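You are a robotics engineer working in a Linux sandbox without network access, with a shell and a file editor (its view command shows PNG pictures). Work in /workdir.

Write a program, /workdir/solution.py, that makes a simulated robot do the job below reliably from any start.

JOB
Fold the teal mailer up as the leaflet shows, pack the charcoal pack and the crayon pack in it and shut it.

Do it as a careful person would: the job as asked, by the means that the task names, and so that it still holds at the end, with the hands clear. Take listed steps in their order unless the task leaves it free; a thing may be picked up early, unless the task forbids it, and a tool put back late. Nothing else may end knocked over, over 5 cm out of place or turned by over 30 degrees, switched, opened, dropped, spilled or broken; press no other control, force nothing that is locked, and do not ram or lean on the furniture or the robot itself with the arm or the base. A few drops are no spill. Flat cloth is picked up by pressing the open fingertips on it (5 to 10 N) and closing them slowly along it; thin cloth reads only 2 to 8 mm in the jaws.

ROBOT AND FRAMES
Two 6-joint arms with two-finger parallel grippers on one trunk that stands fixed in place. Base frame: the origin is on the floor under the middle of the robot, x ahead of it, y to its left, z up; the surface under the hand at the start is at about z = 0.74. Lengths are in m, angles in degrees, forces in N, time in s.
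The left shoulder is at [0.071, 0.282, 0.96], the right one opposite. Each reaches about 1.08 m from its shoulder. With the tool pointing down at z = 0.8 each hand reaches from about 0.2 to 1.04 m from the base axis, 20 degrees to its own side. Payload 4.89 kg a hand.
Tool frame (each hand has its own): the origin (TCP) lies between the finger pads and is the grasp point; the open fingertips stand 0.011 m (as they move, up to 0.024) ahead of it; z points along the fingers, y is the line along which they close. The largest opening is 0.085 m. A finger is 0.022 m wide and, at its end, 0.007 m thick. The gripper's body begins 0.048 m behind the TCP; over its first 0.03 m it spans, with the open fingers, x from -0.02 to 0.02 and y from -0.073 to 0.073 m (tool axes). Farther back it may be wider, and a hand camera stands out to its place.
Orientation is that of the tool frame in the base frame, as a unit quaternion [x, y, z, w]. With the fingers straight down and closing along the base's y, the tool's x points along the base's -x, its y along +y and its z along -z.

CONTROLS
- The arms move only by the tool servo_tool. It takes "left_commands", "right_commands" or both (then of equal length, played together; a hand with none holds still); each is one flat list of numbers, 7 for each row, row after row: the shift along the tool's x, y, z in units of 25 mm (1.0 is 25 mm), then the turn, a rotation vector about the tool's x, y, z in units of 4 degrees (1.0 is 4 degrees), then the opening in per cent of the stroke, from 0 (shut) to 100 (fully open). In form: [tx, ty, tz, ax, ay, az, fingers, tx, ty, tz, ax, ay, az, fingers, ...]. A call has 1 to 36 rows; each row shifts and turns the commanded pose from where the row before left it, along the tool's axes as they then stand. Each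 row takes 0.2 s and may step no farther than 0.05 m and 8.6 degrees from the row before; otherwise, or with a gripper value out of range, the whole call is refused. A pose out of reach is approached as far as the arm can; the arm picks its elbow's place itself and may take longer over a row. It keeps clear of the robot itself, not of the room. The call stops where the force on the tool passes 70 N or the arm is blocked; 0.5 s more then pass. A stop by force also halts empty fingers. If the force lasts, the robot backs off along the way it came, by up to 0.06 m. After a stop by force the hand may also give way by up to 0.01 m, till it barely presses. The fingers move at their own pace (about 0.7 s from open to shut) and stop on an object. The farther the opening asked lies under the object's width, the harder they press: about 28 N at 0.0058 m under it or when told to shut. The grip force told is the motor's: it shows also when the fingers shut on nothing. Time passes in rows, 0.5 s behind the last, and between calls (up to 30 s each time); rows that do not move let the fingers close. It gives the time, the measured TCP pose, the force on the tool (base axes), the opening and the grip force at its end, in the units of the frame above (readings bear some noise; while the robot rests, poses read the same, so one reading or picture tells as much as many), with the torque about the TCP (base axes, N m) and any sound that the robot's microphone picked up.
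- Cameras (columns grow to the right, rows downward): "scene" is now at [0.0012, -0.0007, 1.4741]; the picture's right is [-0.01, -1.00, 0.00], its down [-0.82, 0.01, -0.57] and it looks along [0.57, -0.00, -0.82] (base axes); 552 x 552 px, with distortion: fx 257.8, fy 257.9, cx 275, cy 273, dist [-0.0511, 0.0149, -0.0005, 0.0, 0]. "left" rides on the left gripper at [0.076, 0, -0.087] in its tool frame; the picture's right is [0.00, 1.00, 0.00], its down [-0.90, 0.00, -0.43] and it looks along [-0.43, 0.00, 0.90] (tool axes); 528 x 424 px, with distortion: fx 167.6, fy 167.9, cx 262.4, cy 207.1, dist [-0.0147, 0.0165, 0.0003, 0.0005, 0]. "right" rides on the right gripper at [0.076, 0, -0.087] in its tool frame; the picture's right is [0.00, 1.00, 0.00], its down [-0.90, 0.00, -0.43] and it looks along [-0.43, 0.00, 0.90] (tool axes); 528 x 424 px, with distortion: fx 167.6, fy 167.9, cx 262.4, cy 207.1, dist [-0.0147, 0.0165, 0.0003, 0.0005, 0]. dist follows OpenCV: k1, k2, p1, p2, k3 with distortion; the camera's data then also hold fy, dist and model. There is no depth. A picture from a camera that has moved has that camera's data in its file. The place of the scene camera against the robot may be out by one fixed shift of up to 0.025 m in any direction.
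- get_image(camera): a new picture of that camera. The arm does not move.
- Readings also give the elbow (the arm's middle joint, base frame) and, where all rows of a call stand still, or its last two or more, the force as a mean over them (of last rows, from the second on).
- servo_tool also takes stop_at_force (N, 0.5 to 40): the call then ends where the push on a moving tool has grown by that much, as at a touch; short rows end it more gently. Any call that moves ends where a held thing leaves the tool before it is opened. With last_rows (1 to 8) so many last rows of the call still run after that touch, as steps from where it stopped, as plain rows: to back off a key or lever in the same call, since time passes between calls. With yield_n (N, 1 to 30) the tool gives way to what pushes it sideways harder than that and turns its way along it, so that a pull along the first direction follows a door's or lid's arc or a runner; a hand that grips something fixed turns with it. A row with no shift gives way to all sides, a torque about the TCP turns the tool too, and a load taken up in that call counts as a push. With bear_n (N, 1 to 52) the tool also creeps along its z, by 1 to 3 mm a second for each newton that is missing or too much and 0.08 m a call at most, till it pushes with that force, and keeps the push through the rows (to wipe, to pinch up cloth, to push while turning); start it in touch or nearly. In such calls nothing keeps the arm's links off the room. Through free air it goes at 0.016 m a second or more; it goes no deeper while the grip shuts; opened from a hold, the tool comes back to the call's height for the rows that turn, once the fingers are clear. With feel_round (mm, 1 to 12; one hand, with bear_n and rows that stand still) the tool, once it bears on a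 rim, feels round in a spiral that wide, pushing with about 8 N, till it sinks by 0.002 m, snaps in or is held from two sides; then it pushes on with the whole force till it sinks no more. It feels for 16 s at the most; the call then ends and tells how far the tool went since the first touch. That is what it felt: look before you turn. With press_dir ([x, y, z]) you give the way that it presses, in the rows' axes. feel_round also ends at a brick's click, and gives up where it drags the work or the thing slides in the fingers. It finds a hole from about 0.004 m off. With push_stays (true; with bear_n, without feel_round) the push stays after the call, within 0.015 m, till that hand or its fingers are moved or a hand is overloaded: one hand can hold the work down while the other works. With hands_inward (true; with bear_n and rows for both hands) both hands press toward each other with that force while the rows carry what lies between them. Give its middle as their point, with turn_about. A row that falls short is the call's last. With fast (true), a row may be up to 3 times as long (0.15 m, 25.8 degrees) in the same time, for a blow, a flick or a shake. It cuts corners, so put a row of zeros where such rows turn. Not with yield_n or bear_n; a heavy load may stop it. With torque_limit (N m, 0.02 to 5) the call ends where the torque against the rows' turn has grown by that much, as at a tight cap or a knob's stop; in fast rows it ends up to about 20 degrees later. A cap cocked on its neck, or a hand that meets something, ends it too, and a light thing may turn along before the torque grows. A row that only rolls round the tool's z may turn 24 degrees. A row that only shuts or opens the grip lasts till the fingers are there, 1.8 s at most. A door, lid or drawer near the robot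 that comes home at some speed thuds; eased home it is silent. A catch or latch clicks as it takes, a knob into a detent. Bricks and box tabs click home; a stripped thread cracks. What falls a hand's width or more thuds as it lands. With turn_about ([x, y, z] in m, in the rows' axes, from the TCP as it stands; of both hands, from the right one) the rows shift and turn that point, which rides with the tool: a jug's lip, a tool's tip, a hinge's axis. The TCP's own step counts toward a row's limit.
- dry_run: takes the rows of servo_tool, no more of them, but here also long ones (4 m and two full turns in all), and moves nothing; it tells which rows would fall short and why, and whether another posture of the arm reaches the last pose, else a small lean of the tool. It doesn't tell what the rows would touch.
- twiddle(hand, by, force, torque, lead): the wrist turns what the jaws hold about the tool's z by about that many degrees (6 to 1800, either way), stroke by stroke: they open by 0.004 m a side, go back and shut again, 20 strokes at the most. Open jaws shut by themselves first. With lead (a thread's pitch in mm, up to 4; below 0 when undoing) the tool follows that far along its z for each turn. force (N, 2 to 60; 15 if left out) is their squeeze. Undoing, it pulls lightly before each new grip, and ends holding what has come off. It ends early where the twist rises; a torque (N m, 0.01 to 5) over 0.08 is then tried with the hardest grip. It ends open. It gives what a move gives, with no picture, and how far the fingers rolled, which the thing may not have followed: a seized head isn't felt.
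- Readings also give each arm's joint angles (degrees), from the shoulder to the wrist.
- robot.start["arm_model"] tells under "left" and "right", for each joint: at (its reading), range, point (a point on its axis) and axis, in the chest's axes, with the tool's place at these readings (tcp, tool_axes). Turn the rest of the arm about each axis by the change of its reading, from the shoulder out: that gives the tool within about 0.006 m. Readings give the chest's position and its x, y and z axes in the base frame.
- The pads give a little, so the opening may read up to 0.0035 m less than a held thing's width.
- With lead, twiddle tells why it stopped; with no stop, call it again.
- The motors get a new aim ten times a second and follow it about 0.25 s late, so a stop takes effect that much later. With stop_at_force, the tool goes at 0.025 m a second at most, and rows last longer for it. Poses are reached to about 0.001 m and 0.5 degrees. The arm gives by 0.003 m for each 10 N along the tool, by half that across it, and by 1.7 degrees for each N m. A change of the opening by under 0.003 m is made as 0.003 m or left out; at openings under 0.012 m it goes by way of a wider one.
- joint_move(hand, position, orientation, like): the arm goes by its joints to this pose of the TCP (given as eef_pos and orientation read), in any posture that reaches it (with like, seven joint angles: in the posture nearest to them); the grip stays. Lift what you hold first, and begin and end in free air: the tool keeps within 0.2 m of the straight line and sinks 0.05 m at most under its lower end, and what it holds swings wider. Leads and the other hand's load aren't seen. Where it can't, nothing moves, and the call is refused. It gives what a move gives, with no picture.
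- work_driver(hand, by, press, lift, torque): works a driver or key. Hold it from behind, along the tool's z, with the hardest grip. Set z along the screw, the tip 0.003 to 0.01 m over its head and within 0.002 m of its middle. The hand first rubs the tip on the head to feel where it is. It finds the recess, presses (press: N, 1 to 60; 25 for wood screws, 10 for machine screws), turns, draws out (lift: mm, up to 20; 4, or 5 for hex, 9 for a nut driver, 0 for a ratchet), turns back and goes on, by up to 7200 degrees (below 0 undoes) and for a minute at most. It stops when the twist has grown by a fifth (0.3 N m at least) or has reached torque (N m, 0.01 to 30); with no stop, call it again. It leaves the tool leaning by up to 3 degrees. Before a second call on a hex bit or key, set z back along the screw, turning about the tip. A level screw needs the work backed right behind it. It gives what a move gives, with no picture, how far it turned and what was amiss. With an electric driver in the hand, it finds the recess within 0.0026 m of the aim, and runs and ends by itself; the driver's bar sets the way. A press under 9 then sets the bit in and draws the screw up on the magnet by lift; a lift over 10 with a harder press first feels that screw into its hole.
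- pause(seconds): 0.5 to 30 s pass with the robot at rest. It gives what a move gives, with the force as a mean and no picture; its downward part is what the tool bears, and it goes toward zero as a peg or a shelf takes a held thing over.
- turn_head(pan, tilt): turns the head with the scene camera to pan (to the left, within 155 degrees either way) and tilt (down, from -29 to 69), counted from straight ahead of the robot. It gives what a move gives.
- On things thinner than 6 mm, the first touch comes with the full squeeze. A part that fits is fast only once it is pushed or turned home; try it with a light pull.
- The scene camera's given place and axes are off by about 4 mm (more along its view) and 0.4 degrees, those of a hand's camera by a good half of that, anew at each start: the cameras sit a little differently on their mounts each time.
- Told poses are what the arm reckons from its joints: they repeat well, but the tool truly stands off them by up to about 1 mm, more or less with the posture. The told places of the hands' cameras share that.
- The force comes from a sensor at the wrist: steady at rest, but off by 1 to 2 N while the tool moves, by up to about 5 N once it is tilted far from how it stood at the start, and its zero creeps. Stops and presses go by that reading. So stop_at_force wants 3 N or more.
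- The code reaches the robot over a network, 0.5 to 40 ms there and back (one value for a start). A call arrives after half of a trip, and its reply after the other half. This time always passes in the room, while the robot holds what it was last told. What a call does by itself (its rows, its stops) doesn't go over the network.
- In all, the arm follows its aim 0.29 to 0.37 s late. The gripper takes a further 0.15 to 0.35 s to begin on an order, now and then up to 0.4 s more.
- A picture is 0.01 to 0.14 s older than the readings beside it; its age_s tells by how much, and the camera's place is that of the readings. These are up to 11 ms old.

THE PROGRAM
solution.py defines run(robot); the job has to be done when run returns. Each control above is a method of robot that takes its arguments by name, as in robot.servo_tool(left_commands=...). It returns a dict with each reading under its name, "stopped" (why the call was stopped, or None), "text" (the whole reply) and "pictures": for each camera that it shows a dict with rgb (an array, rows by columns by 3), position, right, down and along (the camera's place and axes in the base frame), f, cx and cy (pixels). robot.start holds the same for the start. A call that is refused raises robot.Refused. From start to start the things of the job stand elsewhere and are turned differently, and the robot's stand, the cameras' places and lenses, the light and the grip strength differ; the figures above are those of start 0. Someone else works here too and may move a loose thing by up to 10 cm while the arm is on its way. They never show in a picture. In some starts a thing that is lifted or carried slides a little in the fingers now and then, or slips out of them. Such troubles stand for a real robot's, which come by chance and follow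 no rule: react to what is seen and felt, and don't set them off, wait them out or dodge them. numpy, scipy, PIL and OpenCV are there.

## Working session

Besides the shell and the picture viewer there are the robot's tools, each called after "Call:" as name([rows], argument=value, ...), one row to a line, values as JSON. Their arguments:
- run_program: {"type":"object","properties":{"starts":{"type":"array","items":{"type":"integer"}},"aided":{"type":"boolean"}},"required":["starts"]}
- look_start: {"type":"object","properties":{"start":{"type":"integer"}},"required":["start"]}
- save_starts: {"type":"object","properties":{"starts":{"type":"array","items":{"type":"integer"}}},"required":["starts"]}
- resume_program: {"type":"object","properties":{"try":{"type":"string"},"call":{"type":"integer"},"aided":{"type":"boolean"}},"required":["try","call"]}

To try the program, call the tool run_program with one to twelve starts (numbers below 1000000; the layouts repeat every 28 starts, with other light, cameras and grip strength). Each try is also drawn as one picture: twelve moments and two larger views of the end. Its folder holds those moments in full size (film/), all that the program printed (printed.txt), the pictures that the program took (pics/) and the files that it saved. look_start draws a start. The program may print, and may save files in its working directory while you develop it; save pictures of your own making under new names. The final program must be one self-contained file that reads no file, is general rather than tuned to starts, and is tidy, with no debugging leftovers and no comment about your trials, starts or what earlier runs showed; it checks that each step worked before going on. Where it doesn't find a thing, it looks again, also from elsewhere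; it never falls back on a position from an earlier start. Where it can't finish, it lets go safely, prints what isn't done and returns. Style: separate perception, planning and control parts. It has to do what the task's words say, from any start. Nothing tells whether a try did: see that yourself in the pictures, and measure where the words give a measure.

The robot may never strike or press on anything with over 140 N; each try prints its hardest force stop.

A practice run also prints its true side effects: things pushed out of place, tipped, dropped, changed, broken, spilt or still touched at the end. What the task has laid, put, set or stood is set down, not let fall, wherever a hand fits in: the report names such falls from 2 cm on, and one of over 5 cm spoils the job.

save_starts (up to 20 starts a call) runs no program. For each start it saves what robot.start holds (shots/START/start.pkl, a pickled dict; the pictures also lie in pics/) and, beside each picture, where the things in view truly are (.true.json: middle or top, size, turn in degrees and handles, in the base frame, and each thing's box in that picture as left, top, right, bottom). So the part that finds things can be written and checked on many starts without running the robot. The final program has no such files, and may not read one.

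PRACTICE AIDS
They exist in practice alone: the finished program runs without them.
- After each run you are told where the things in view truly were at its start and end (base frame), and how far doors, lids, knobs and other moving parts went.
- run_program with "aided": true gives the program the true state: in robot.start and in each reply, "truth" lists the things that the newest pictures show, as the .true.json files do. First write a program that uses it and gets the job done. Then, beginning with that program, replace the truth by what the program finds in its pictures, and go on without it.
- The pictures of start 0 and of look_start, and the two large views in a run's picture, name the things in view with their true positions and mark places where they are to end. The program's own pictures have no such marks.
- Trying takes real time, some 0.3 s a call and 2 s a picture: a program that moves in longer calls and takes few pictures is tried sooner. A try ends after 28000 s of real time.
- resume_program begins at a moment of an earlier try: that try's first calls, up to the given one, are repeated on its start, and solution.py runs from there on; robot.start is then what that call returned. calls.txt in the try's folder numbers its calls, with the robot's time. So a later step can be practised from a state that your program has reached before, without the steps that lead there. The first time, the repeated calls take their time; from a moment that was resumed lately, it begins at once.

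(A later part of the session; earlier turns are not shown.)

Call:
look_start(start=1)

```text
clock: 0.0
left_eef_pos: [0.4918, 0.3555, 0.9881]
left_orientation: [-0.001, 1.0, 0.0, 0.0]
left_contact_force: [0.0, 0.0, 0.0]
left_ft_torque: [0.0, 0.0, 0.0]
left_width: 0.0852
left_gripper_force: 0.0
left_joint angles: [-9.4, -6.2, 0.0, 119.0, 112.8, 90.0, -9.3]
left_elbow: [0.0159, 0.406, 1.383]
right_eef_pos: [0.5575, -0.0568, 1.0034]
right_orientation: [-0.001, 1.0, 0.0, 0.001]
right_contact_force: [0.0, 0.0, 0.0]
right_ft_torque: [0.0, 0.0, 0.0]
right_width: 0.0852
right_gripper_force: 0.1
right_joint angles: [23.6, 17.5, 0.0, 90.4, 107.9, 90.1, 23.5]
right_elbow: [0.1739, -0.3629, 1.3651]
chest position: [-0.0001, -0.0, 0.9599]
chest axes: [[1.0, 0.0, 0.0], [0.0, 1.0, 0.0], [0.0, 0.0, 1.0]]
head pan, tilt: [5.2, 43.0]
pictures: runs/003_start1/pics/000_scene.png, runs/003_start1/pics/000_right.png, runs/003_start1/pics/000_left.png
```

```bash
cd /workdir; cat > lib0.py <<'EOF'
import numpy as np, cv2, pickle
from scipy.spatial.transform import Rotation as Rot
def proj(cam,P):
    P=np.atleast_2d(P)-cam['position']
    x=P@cam['right']/(P@cam['along']); y=P@cam['down']/(P@cam['along'])
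    k1,k2,p1,p2,k3=cam['dist']; r=x*x+y*y; d=1+k1*r+k2*r*r+k3*r**3
    xd=x*d+2*p1*x*y+p2*(r+2*x*x); yd=y*d+p1*(r+2*y*y)+2*p2*x*y
    return np.c_[cam['f']*xd+cam['cx'],cam['fy']*yd+cam['cy']]
def ray(cam,uv):
    K=np.array([[cam['f'],0,cam['cx']],[0,cam['fy'],cam['cy']],[0,0,1.]])
    n=cv2.undistortPoints(np.array(uv,float).reshape(-1,1,2),K,np.array(cam['dist'],float)).reshape(-1,2)
    return n[:,:1]*cam['right']+n[:,1:]*cam['down']+cam['along']
def onz(cam,uv,z):
    d=ray(cam,uv); return cam['position']+d*((z-cam['position'][2])/d[:,2:])
EOF
python3 -c "
from lib0 import *
d=pickle.load(open('shots/0/start.pkl','rb'));c=d['pictures']['scene']
print(onz(c,[[219,205],[317,204]],0.74))
print(ray(c,[[213,126],[320,126]]))
for z in (0.9,0.95,1.0): print(onz(c,[[213,126],[320,126]],z))
print(onz(c,[[135,177],[400,177],[110,304],[450,304]],0.74))
"
```

```text
[[ 0.87274138  0.23292459  0.74      ]
 [ 0.87555661 -0.18805421  0.74      ]]
[[ 1.05028528  0.23668319 -0.48682263]
 [ 1.04648717 -0.18547054 -0.48720584]]
[[ 1.23978003  0.27841566  0.9       ]
 [ 1.23433029 -0.21924959  0.9       ]]
[[ 1.13190857  0.25410668  0.95      ]
 [ 1.12693347 -0.20021549  0.95      ]]
[[ 1.02403712  0.22979771  1.        ]
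 [ 1.01953665 -0.18118138  1.        ]]
[[ 1.08520071  0.66681448  0.74      ]
 [ 1.07349561 -0.61031221  0.74      ]
 [ 0.39540777  0.53503236  0.74      ]
 [ 0.38658618 -0.57615801  0.74      ]]
```

```bash
cd /workdir; cat > base0.py <<'EOF'
import numpy as np, cv2, pickle
from scipy.spatial.transform import Rotation as Rot
class H:
    def __init__(s,robot):
        s.r=robot; s.last=robot.start
    def pose(s,h):
        return np.array(s.last[h+'_eef_pos']),Rot.from_quat(s.last[h+'_orientation'])
    def rows(s,p0,R0,p1,R1,g,v=0.04,w=8.0,nmin=1):
        rv=(R0.inv()*R1).as_rotvec()
        n=max(nmin,int(np.ceil(np.linalg.norm(p1-p0)/v)),int(np.ceil(np.degrees(np.linalg.norm(rv))/w)))
        out=[];R=R0
        for i in range(n):
            out.append(list(R.inv().apply((p1-p0)/n)/0.025)+list(np.degrees(rv/n)/4)+[g]);R=R*Rot.from_rotvec(rv/n)
        return out
    def go(s,h,p,R,g=100,v=0.04,w=8.0,**k):
        p0,R0=s.pose(h); rows=s.rows(p0,R0,np.array(p,float),R,g,v,w)
        for i in range(0,len(rows),36):
            s.last=s.r.servo_tool(**{h+'_commands':[float(x) for r in rows[i:i+36] for x in r]},**k)
        return s.last
DOWN=Rot.from_quat([0,1,0,0])
CAM=np.array([0.076,0,-0.087])
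EOF
cat base0.py > solution.py; cat >> solution.py <<'EOF'
def run(robot):
    a=H(robot); pics=[]
    def shot(h):
        r=robot.get_image(camera=h); pics.append(r['pictures'][h]); return r
    r=a.go('right',[0.6,-0.1,1.04],DOWN)
    print(r['text'], r.keys(), list(r['pictures']))
    # leaflet normal (-.866,0,.5); look along (.866,0,-.5) => tilt 60 from down; camera gives 25
    R=Rot.from_euler('y',-45,degrees=True)*DOWN
    n=np.array([-.866,0,.5]); up=np.array([.5,0,.866]); b=np.array([0.874,0.022,0.74])
    for u in (0.20,0.12,0.05):
        for y in (-0.13,0,0.13):
            c=b+up*u+np.array([0,y,0])+n*0.165
            p=c-R.apply(CAM)
            r=a.go('right',p,R)
            print(p,r['right_eef_pos'],r['stopped'])
            shot('right')
    a.go('right',[0.6,-0.1,1.0],DOWN)
    for p in ([0.66,-0.02,0.93],[0.62,-0.16,0.85],[0.62,-0.1,0.8],[0.53,-0.03,0.82],[0.76,-0.05,0.85]):
        R=Rot.from_euler('y',10,degrees=True)*DOWN
        r=a.go('right',p,R); shot('right')
    pickle.dump(pics,open('pics.pkl','wb'))
EOF
```

```text
(no output)
```

Call:
run_program(starts=[0], aided=true)

```text
start 0: the program ran to its end; ended at 28 s after 30 calls; force stops 0; side effects: none; picture: runs/004_start0/film.png
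truly, at the start (base frame, m): teal mailer middle [0.58, -0.016, 0.741], turned -84.0 degrees; charcoal pack middle [0.652, 0.329, 0.748], turned 64.0 degrees; teal mailer inside top [0.584, -0.016, 0.743], turned -84.0 degrees; crayon pack middle [0.484, -0.329, 0.748], turned 147.0 degrees; teal mailer right inner wall middle [0.602, -0.219, 0.741], turned to 0.0 degrees (shut 90.0, open 0.0); teal mailer right wall top middle [0.598, -0.185, 0.741], turned to 0.0 degrees (shut 90.0, open 0.0); teal mailer right front ear middle [0.51, -0.148, 0.741], turned to -0.0 degrees (shut 90.0, open 0.0); teal mailer right outer wall middle [0.595, -0.15, 0.741], turned to -0.0 degrees (shut 90.0, open 0.0); teal mailer left inner wall middle [0.559, 0.187, 0.741], turned to 0.0 degrees (shut 90.0, open 0.0); teal mailer left lid wing middle [0.737, 0.116, 0.741], turned to 0.0 degrees (shut 90.0, open 0.0); teal mailer left back ear middle [0.651, 0.116, 0.741], turned to 0.0 degrees (shut 90.0, open 0.0); teal mailer left wall top middle [0.563, 0.153, 0.741], turned to 0.0 degrees (shut 90.0, open 0.0); teal mailer right back ear middle [0.677, -0.13, 0.741], turned to 0.0 degrees (shut 90.0, open 0.0); teal mailer left outer wall middle [0.566, 0.118, 0.741], turned to -0.0 degrees (shut 90.0, open 0.0); teal mailer front wall middle [0.496, -0.025, 0.741], turned to 0.0 degrees (shut 90.0, open 0.0); teal mailer right lid wing middle [0.761, -0.113, 0.741], turned to 0.0 degrees (shut 90.0, open 0.0)
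truly, at the end (base frame, m): teal mailer middle [0.58, -0.016, 0.741], turned -84.0 degrees; charcoal pack middle [0.652, 0.329, 0.748], turned 64.0 degrees; teal mailer inside top [0.584, -0.016, 0.743], turned -84.0 degrees; crayon pack middle [0.484, -0.329, 0.748], turned 147.0 degrees; teal mailer lid middle [0.749, 0.002, 0.741], turned to -0.0 degrees (shut 90.0, open 0.0); teal mailer right lid wing middle [0.761, -0.113, 0.741], turned to 0.0 degrees (shut 90.0, open 0.0); teal mailer tuck flap middle [0.829, 0.01, 0.741], turned to -0.0 degrees (shut 90.0, open 0.0); teal mailer back wall middle [0.666, -0.007, 0.741], turned to -0.0 degrees (shut 90.0, open 0.0); teal mailer right back ear middle [0.677, -0.13, 0.741], turned to 0.0 degrees (shut 90.0, open 0.0); teal mailer left lid wing middle [0.737, 0.116, 0.741], turned to 0.0 degrees (shut 90.0, open 0.0); leaflet middle [0.976, 0.01, 0.873], turned -89.0 degrees; teal mailer right outer wall middle [0.595, -0.15, 0.741], turned to -0.0 degrees (shut 90.0, open 0.0); teal mailer left back ear middle [0.651, 0.116, 0.741], turned to 0.0 degrees (shut 90.0, open 0.0); teal mailer right wall top middle [0.598, -0.185, 0.741], turned to 0.0 degrees (shut 90.0, open 0.0); teal mailer right inner wall middle [0.602, -0.219, 0.741], turned to 0.0 degrees (shut 90.0, open 0.0); teal mailer left outer wall middle [0.566, 0.118, 0.741], turned to -0.0 degrees (shut 90.0, open 0.0)
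truly, parts that move: teal mailer right inner wall turns from 90 (shut) to 0 (open) degrees: 0 at the start, 0 to 0 on the way, 0 at the end; teal mailer right wall top turns from 90 (shut) to 0 (open) degrees: 0 at the start, 0 to 0 on the way, 0 at the end; teal mailer right front ear turns from 90 (shut) to 0 (open) degrees: -0 at the start, -0 to -0 on the way, -0 at the end; teal mailer right outer wall turns from 90 (shut) to 0 (open) degrees: -0 at the start, -0 to -0 on the way, -0 at the end; teal mailer left inner wall turns from 90 (shut) to 0 (open) degrees: 0 at the start, 0 to 0 on the way, 0 at the end; teal mailer left lid wing turns from 90 (shut) to 0 (open) degrees: 0 at the start, 0 to 0 on the way, 0 at the end; teal mailer left back ear turns from 90 (shut) to 0 (open) degrees: 0 at the start, 0 to 0 on the way, 0 at the end; teal mailer left wall top turns from 90 (shut) to 0 (open) degrees: 0 at the start, 0 to 0 on the way, 0 at the end
clock: 1.7
left_eef_pos: [0.7153, 0.3371, 1.0012]
left_orientation: [0.0, 1.0, 0.0, 0.0]
left_contact_force: [0.2, 0.2, 0.2]
left_ft_torque: [-0.03, 0.03, 0.01]
left_width: 0.0851
left_gripper_force: 0.1
left_joint angles: [-4.5, 23.5, 0.0, 82.3, 105.8, 90.0, -4.5]
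left_elbow: [0.2291, 0.426, 1.35]
right_eef_pos: [0.5998, -0.0995, 1.0396]
right_orientation: [0.001, 1.0, -0.001, -0.001]
right_contact_force: [0.3, 0.2, 0.4]
right_ft_torque: [-0.02, 0.01, -0.01]
right_width: 0.0851
right_gripper_force: 0.1
right_joint angles: [18.4, 17.9, 0.0, 84.3, 102.0, 90.1, 18.5]
right_elbow: [0.1819, -0.3722, 1.364]
right joints allow a turn about the tool's z of: [150.0, -190.0]
chest position: [0.0001, 0.0, 0.96]
chest axes: [[1.0, 0.0001, -0.0001], [-0.0001, 1.0, -0.0001], [0.0001, 0.0001, 1.0]]
head pan, tilt: [-0.4, 55.0] dict_keys(['stopped', 'text', 'clock', 'left_eef_pos', 'left_orientation', 'left_contact_force', 'left_ft_torque', 'left_width', 'left_gripper_force', 'left_joint angles', 'left_elbow', 'right_eef_pos', 'right_orientation', 'right_contact_force', 'right_ft_torque', 'right_width', 'right_gripper_force', 'right_joint angles', 'right_elbow', "right joints allow a turn about the tool's z of", 'chest position', 'chest axes', 'head pan, tilt', 'truth', 'pictures']) []
[ 0.94636841 -0.108       0.98792183] [0.9464, -0.1083, 0.9892] None
[0.94636841 0.022      0.98792183] [0.9457, 0.0225, 0.9877] None
[0.94636841 0.152      0.98792183] [0.9453, 0.1141, 0.9885] None
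[ 0.90636841 -0.108       0.91864183] [0.9056, -0.1079, 0.918] None
[0.90636841 0.022      0.91864183] [0.9069, 0.0224, 0.9184] None
[0.90636841 0.152      0.91864183] [0.9057, 0.1516, 0.9184] None
[ 0.87136841 -0.108       0.85802183] [0.8721, -0.108, 0.8575] None
[0.87136841 0.022      0.85802183] [0.8717, 0.0214, 0.8575] None
[0.87136841 0.152      0.85802183] [0.8715, 0.1523, 0.8588] None
```

```bash
cd /workdir; ls runs/004_start0 runs/004_start0/*/; cat runs/004_start0/calls.txt | head; python3 -c "
import pickle,glob,numpy as np
from lib0 import *
from PIL import Image
f=glob.glob('runs/004_start0/**/pics.pkl',recursive=True)[0]
P=pickle.load(open(f,'rb'))
W=np.vstack([np.hstack([P[j*3+i]['rgb'][::-1,::-1] for i in (2,1,0)]) for j in range(3)])
Image.fromarray(W).save('v/a.png')
W=np.vstack([np.hstack([P[min(13,9+j*3+i)]['rgb'][::-1,::-1] for i in (0,1,2)]) for j in range(2)])
Image.fromarray(W).save('v/b.png')
"
```

```text
runs/004_start0:
calls.txt
film
film.png
pics
pics.pkl
printed.txt
solution.py

runs/004_start0/film/:
00_0s.png
01_6s.png
02_6s.png
03_11s.png
04_11s.png
05_16s.png
06_16s.png
07_22s.png
08_22s.png
09_28s.png
10_28s.png
11_28s.png

runs/004_start0/pics/:
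000_left.json
000_left.png
000_right.json
000_right.png
000_scene.json
000_scene.png
003_right.json
003_right.png
006_right.json
006_right.png
008_right.json
008_right.png
010_right.json
010_right.png
013_right.json
013_right.png
015_right.json
015_right.png
017_right.json
017_right.png
020_right.json
020_right.png
022_right.json
022_right.png
026_right.json
026_right.png
028_right.json
028_right.png
030_right.json
030_right.png
032_right.json
032_right.png
035_right.json
035_right.png
1 1.7 s servo_tool
2 4.2 s servo_tool
3 4.2 s get_image
4 5.7 s servo_tool
5 5.7 s get_image
6 7.4 s servo_tool
7 7.4 s get_image
8 9.5 s servo_tool
9 9.5 s get_image
10 11.0 s servo_tool
```

View /workdir/v/a.png

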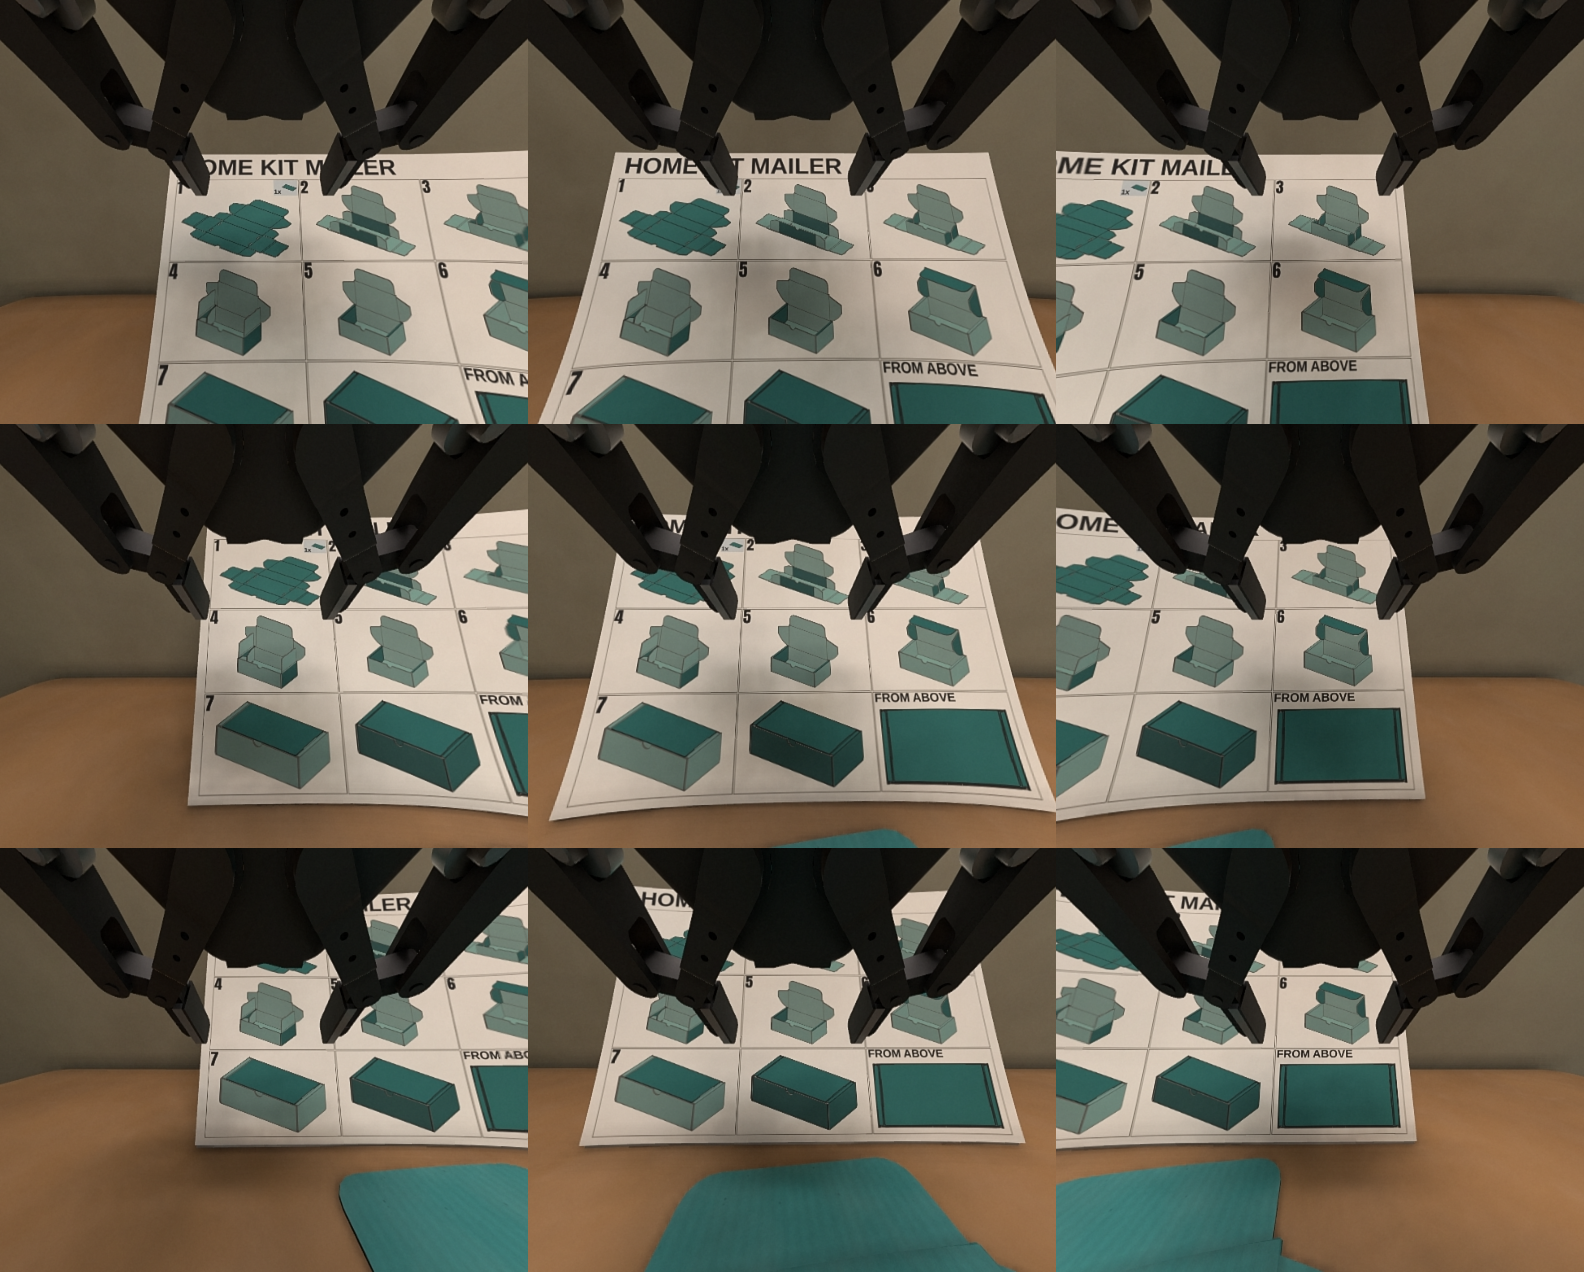

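View /workdir/v/b.png

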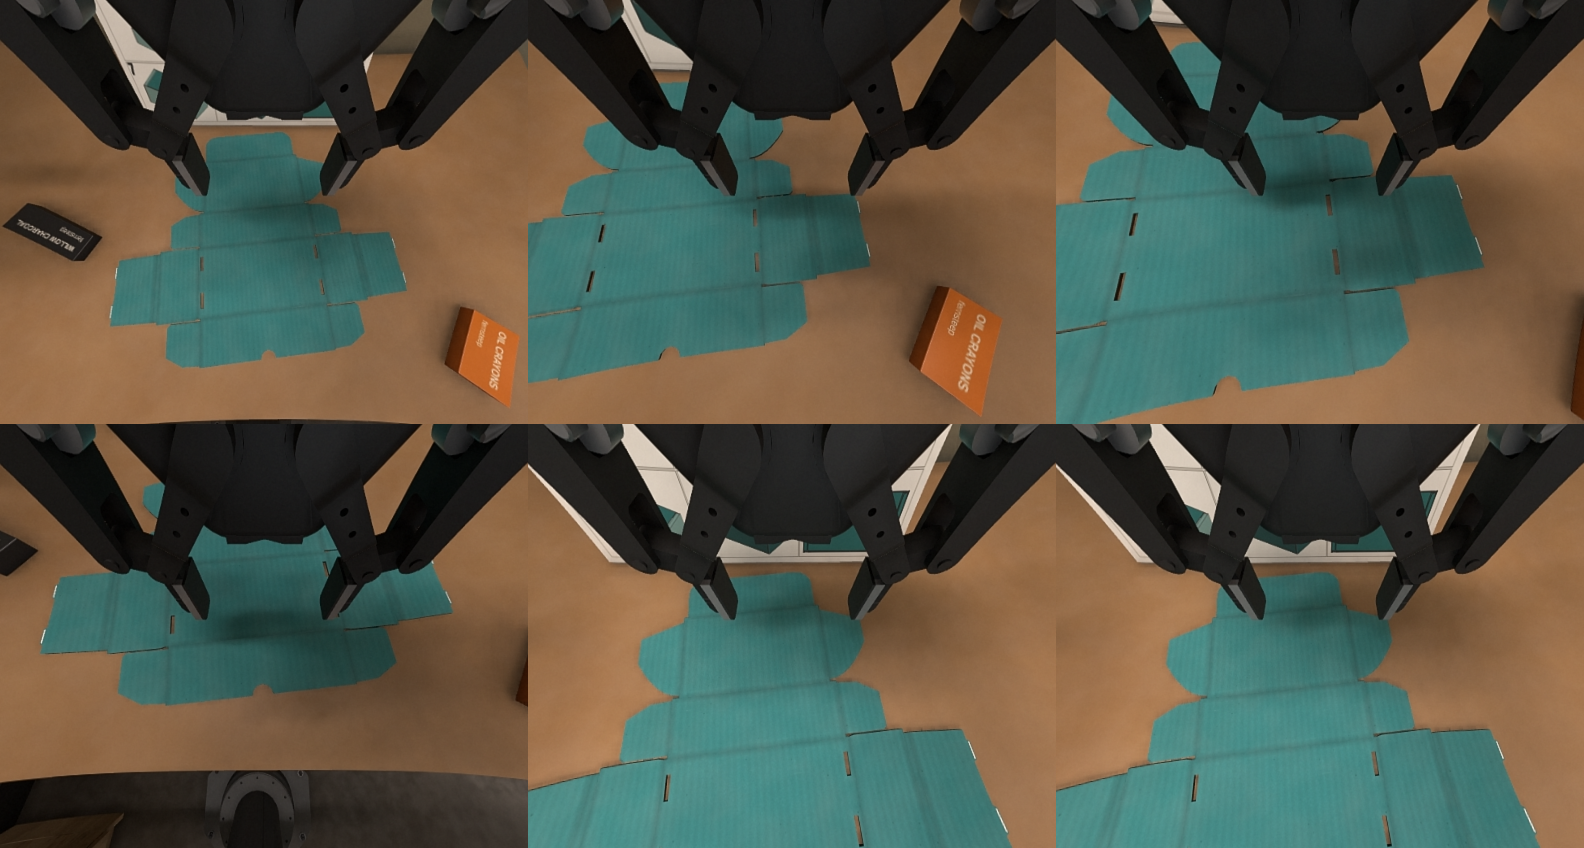

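```bash
cd /workdir; python3 -c "
import pickle,glob,numpy as np
from lib0 import *
from PIL import Image
P=pickle.load(open('runs/004_start0/pics.pkl','rb'))
def im(i): return Image.fromarray(P[i]['rgb'][::-1,::-1].copy())
W=Image.new('RGB',(1800,1500))
cr=[(2,(170,175,305,265)),(2,(305,175,440,265)),(0,(215,175,350,265)),(2,(165,262,300,365)),(2,(300,262,435,365)),(0,(220,258,355,361)),(5,(200,270,335,373)),(4,(210,270,345,373)),(3,(215,265,370,373))]
for k,(i,b) in enumerate(cr):
    c=im(i).crop(b); W.paste(c.resize((600,int(600*c.size[1]/c.size[0])),Image.LANCZOS),((k%3)*600,(k//3)*500))
W.save('v/a.png')
# rectify
a=np.radians(-84.0);R=np.array([[np.cos(a),-np.sin(a),0],[np.sin(a),np.cos(a),0],[0,0,1]]);c=np.array([.580,-.016,.743])
s=3;xs=np.arange(-260*s,260*s)/s;ys=np.arange(300*s,-140*s,-1)/s
X,Y=np.meshgrid(xs,ys);Pw=np.c_[X.ravel()/1000,Y.ravel()/1000,0*X.ravel()]@R.T+c
for i in (9,10,11,13):
    uv=proj(P[i],Pw).astype(np.float32)
    o=cv2.remap(P[i]['rgb'],uv[:,0].reshape(X.shape),uv[:,1].reshape(X.shape),cv2.INTER_CUBIC)
    for g in range(-250,260,50):
        cv2.line(o,((g+260)*s,0),((g+260)*s,12),(255,255,0)); cv2.putText(o,str(g),((g+260)*s,25),0,0.5,(255,255,0))
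    for g in range(-100,300,50):
        cv2.line(o,(0,(300-g)*s),(12,(300-g)*s),(255,255,0)); cv2.putText(o,str(g),(15,(300-g)*s),0,0.5,(255,255,0))
    Image.fromarray(o).save(f'v/r{i}.png')
"
```

```text
(no output)
```

View /workdir/v/a.png

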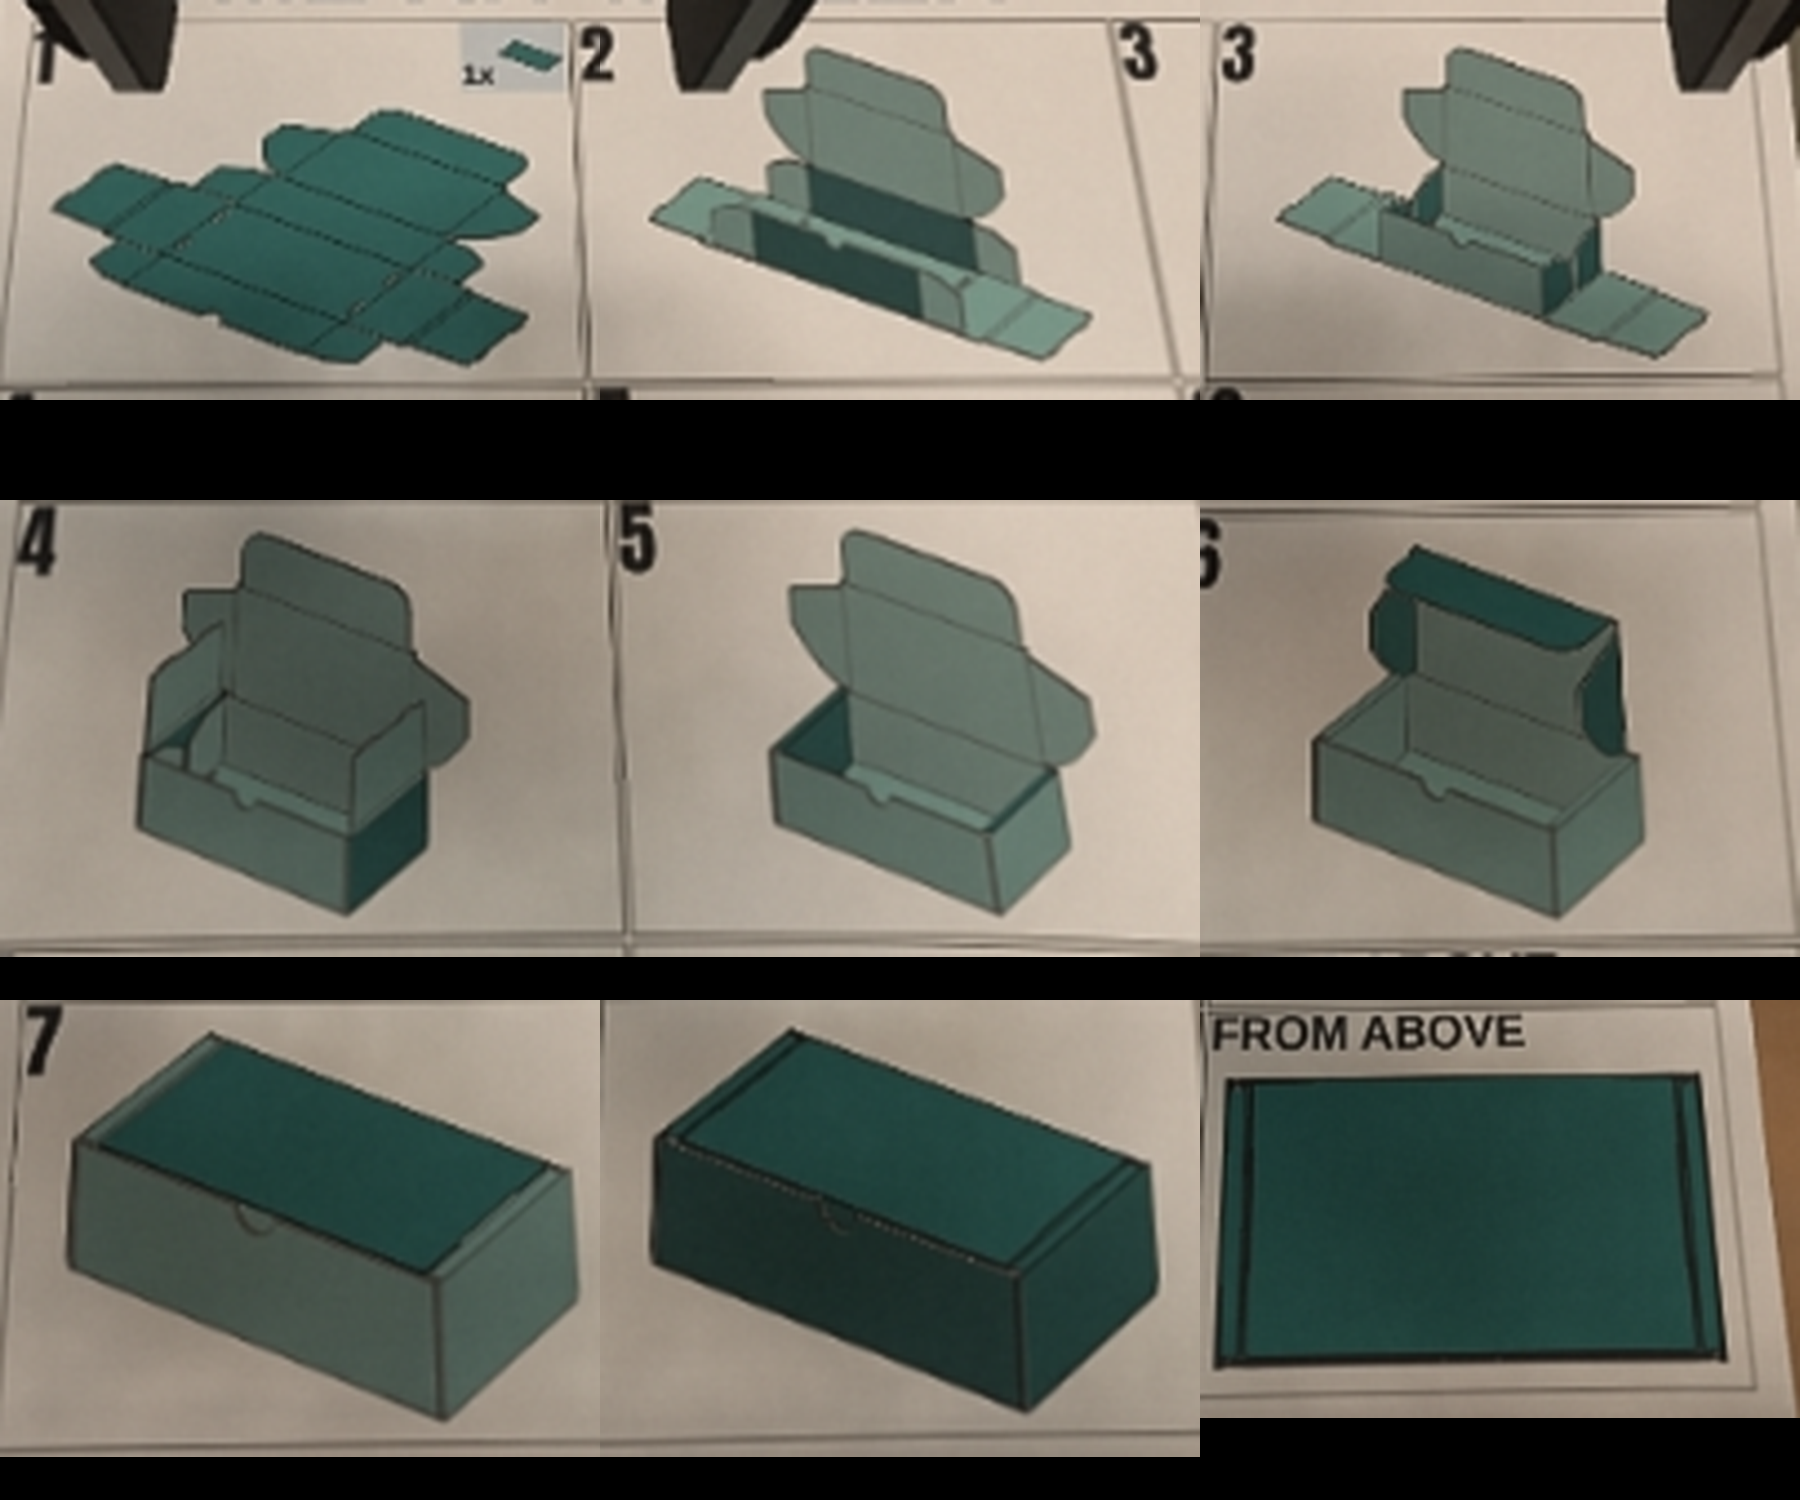

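View /workdir/v/r13.png

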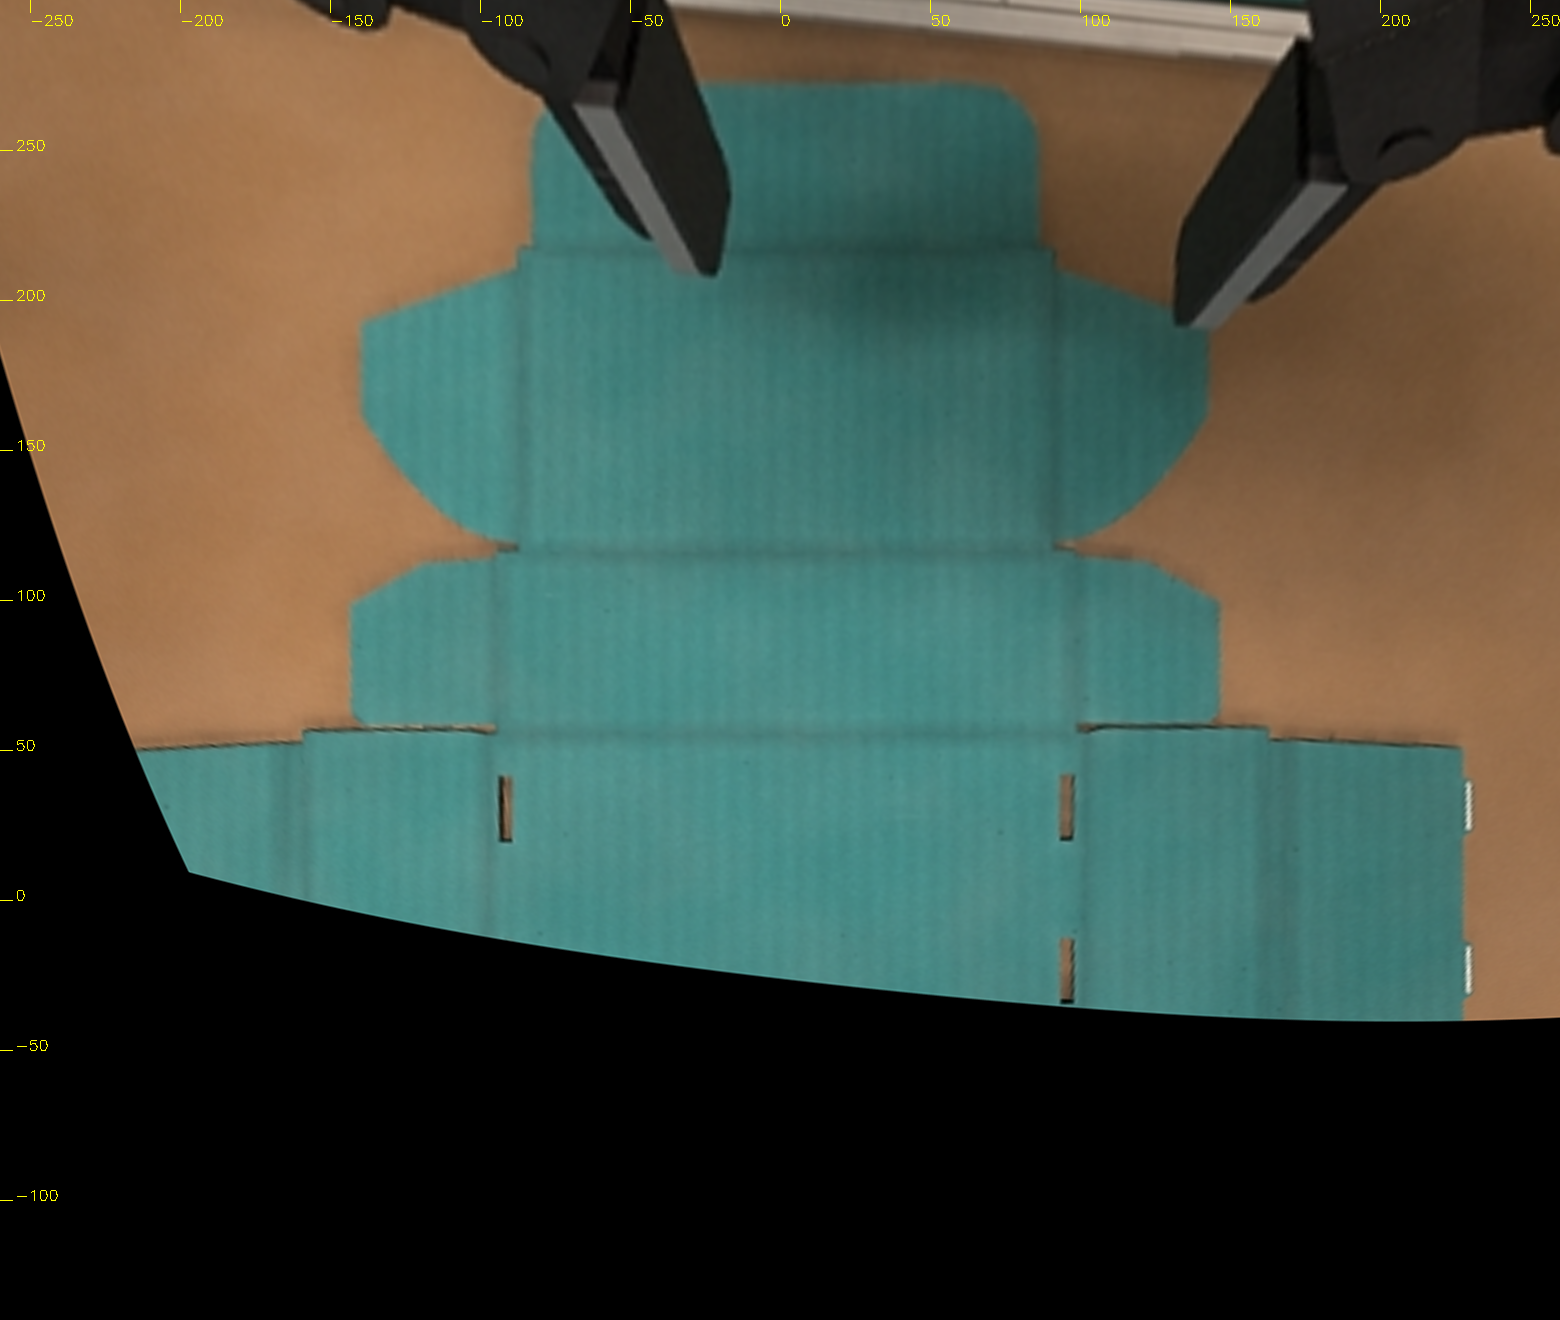

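View /workdir/v/r11.png

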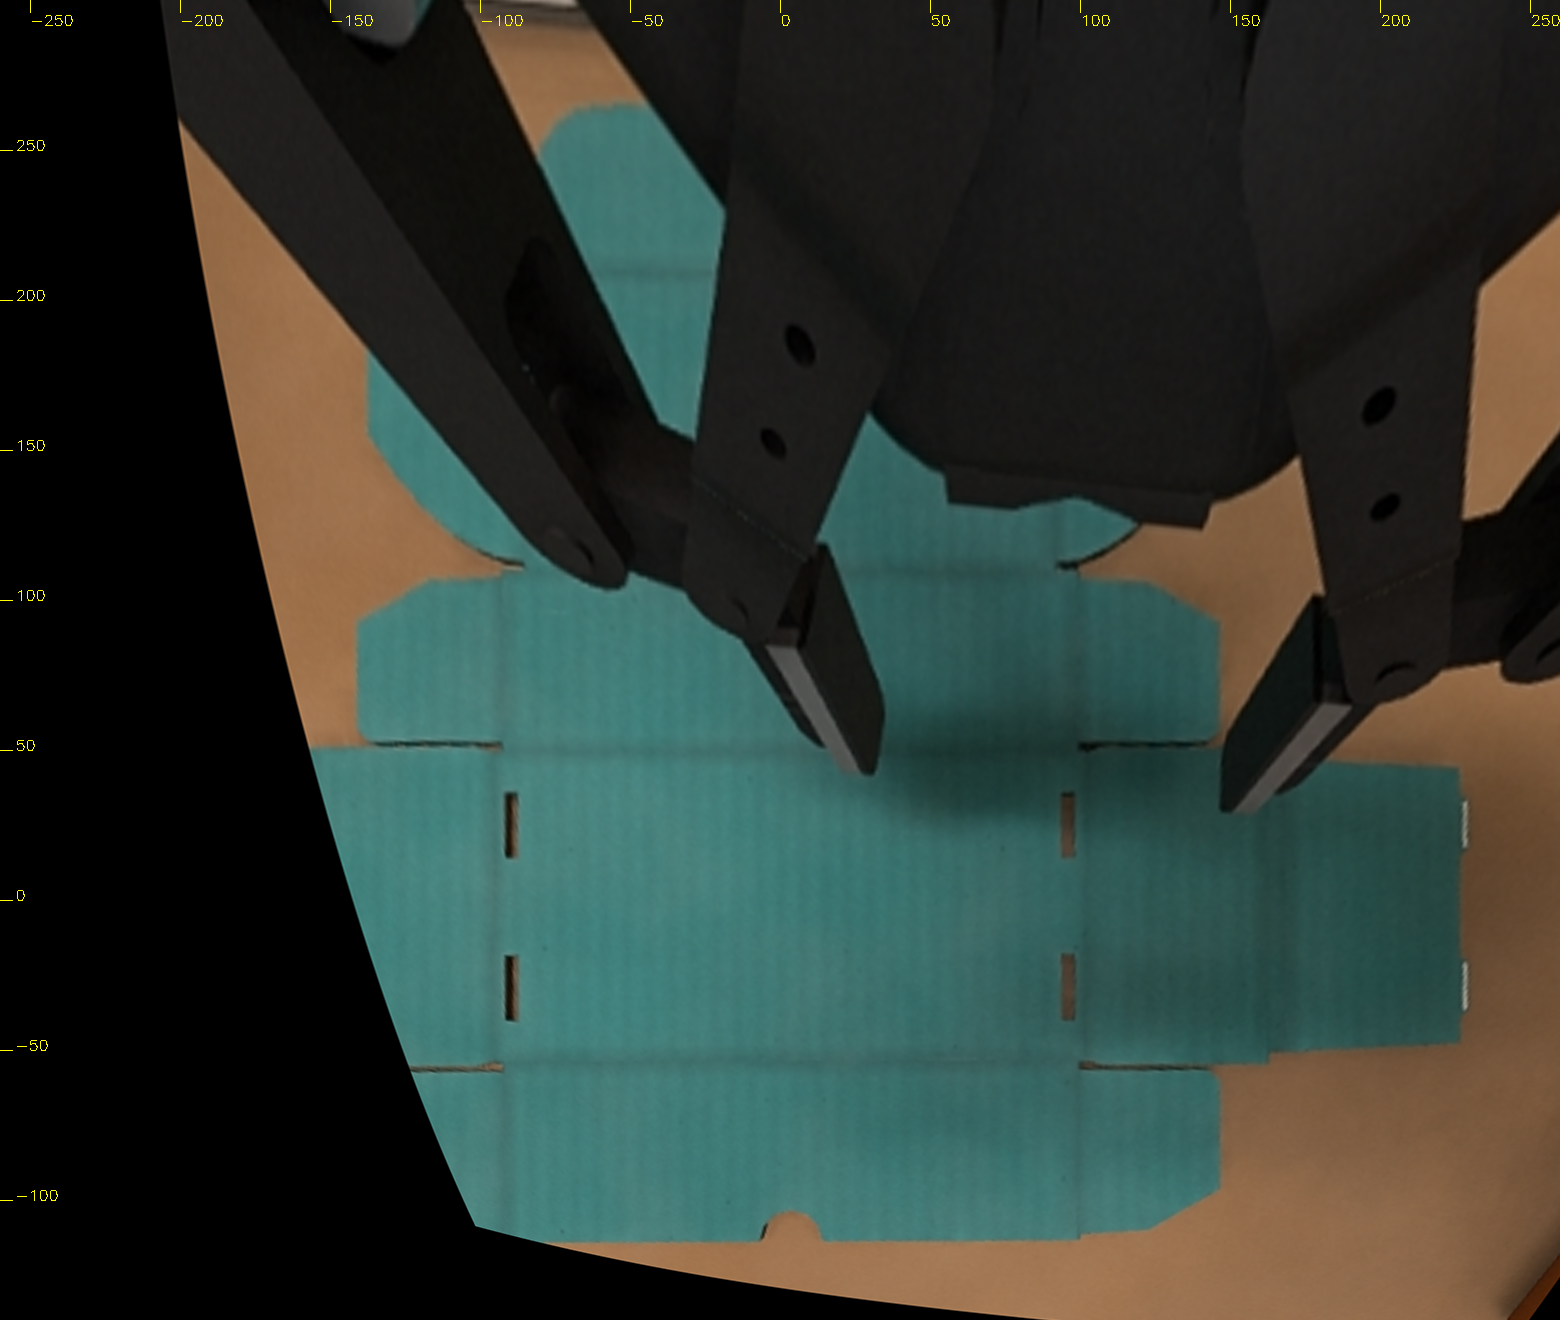

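```bash
cd /workdir; python3 -c "import mujoco" ; cat > base1.py <<'EOF'
import numpy as np, cv2, pickle, time
from scipy.spatial.transform import Rotation as Rot
np.set_printoptions(precision=1,suppress=True,linewidth=200)
DOWN=Rot.from_quat([0,1,0,0])
TIP=np.array([0,0,24.0])
def rot(ax,d): return Rot.from_euler(ax,d,degrees=True)
def ori(spin=0,lx=0,ly=0):
    """spin 0: jaws close along blank X, camera toward -Y. lx/ly: the wrist leans toward +X/+Y."""
    return rot('x',-ly)*rot('y',lx)*rot('z',90+spin)*DOWN
class H:
    def __init__(s,robot):
        s.r=robot; s.last=robot.start; s.g={'left':100,'right':100}
        s.c=np.zeros(3); s.B=Rot.identity()
    def truth(s):
        return {t['name'].replace('teal mailer ',''):t for t in s.last.get('truth',[])}
    def frame_from_truth(s):
        T=s.truth(); m=T['teal mailer']
        yaw=m['yaw']
        s.c=np.array([m['centre'][0]*1000,m['centre'][1]*1000,740.]); s.B=rot('z',yaw)
    def angles(s):
        T=s.truth()
        ab=lambda n:''.join(w[0] for w in n.split()).upper()
        o=' '.join(f"{ab(n)}={t['now']:.0f}" for n,t in sorted(T.items()) if 'now' in t and abs(t['now'])>0.4)
        if 'teal mailer' in T:
            m=T['teal mailer']; o+=f" | M{s.B.inv().apply(np.array(m['centre'])*1000-s.c)} {m['yaw']} t{m['tilt']}"
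        return o
    def pose(s,h):
        R=s.B.inv()*Rot.from_quat(s.last[h+'_orientation'])
        return s.B.inv().apply(np.array(s.last[h+'_eef_pos'])*1000-s.c)+R.apply(TIP),R
    def force(s,h): return s.B.inv().apply(s.last[h+'_contact_force'])
    def expand(s,h,wps,v,w):
        p,R=s.pose(h); return p,R
    def go(s,left=None,right=None,v=40,w=8.0,tag=None,**k):
        """waypoints: (p,R,g), None = keep"""
        paths={h:(x if isinstance(x,list) else [x]) for h,x in (('left',left),('right',right)) if x is not None}
        cur={h:s.pose(h)+(s.g[h],) for h in paths}; rows={h:[] for h in paths}
        for i in range(max(map(len,paths.values()))):
            n=1; nxt={}
            for h in paths:
                wp=list(paths[h][min(i,len(paths[h])-1)])+[None,None]
                p=cur[h][0] if wp[0] is None else np.array(wp[0],float); R=cur[h][1] if wp[1] is None else wp[1]; g=cur[h][2] if wp[2] is None else wp[2]
                nxt[h]=(p,R,g)
                n=max(n,int(np.ceil(np.linalg.norm(p-cur[h][0])/v-1e-6)),int(np.ceil(np.degrees((cur[h][1].inv()*R).magnitude())/w-1e-6)))
            for h in paths:
                p0,R0,_=cur[h]; p1,R1,g=nxt[h]; rv=(R0.inv()*R1).as_rotvec()
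                for j in range(n):
                    Ra=R0*Rot.from_rotvec(rv*j/n); Rb=R0*Rot.from_rotvec(rv*(j+1)/n)
                    d=(p1-p0)/n-Rb.apply(TIP)+Ra.apply(TIP)
                    rows[h].append(list(Ra.inv().apply(d)/25)+list(np.degrees(rv/n)/4)+[g])
            cur=nxt
        N=len(next(iter(rows.values())))
        for i in range(0,N,36):
            s.last=s.r.servo_tool(**{h+'_commands':[float(x) for r in rows[h][i:i+36] for x in r] for h in rows},**k)
            if s.last['stopped']: break
        for h in paths: s.g[h]=cur[h][2]
        if tag is not None: s.show(tag)
        return s.last
    def show(s,tag):
        snd=[l for l in s.last['text'].split('\n') if 'sound' in l or 'heard' in l]
        print(tag,'L',s.pose('left')[0],s.force('left'),'R',s.pose('right')[0],s.force('right'),s.angles(),(s.last['stopped'] or '')[:50],*snd)
    def shot(s,c):
        s.last=s.r.get_image(camera=c); return s.last['pictures'][c]
EOF
cat base1.py > solution.py; cat >> solution.py <<'EOF'
def run(robot):
    a=H(robot); a.frame_from_truth(); t0=time.time()
    RL=ori(0,-25); RR=ori(0,15)
    a.go(left=([-60,10,30],RL,0),right=([70,-135,30],RR,0),tag='above')
    a.go(left=([-60,10,-5],),stop_at_force=5,v=5,tag='touchL')
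    print(a.last['text'])
    a.go(left=[(None,)]*3,bear_n=15,push_stays=True,tag='bear')
    a.go(right=([70,-135,-5],),stop_at_force=3,v=3,tag='touchR')
    a.go(right=[(None,)]*3,tag='still')
    p=a.pose('right')[0]; z=p[2]+0.8
    a.go(right=([70,-135,z],),tag='up')
    a.go(right=([70,-120,z],),stop_at_force=4,v=1.5,tag='edge')
    a.go(right=[(None,)]*3,tag='still')
    p=a.pose('right')[0]
    for d in (5,10,15,20,30,40,50):
        r=np.radians(d)
        a.go(right=([70,p[1]+0.5+63*(1-np.cos(r)),z+63*np.sin(r)],),v=3,tag=f'arc{d}')
    a.shot('scene'); a.show('shot'); a.shot('right'); a.show('shot')
    print(time.time()-t0)
EOF
```

```text
(no output)
```

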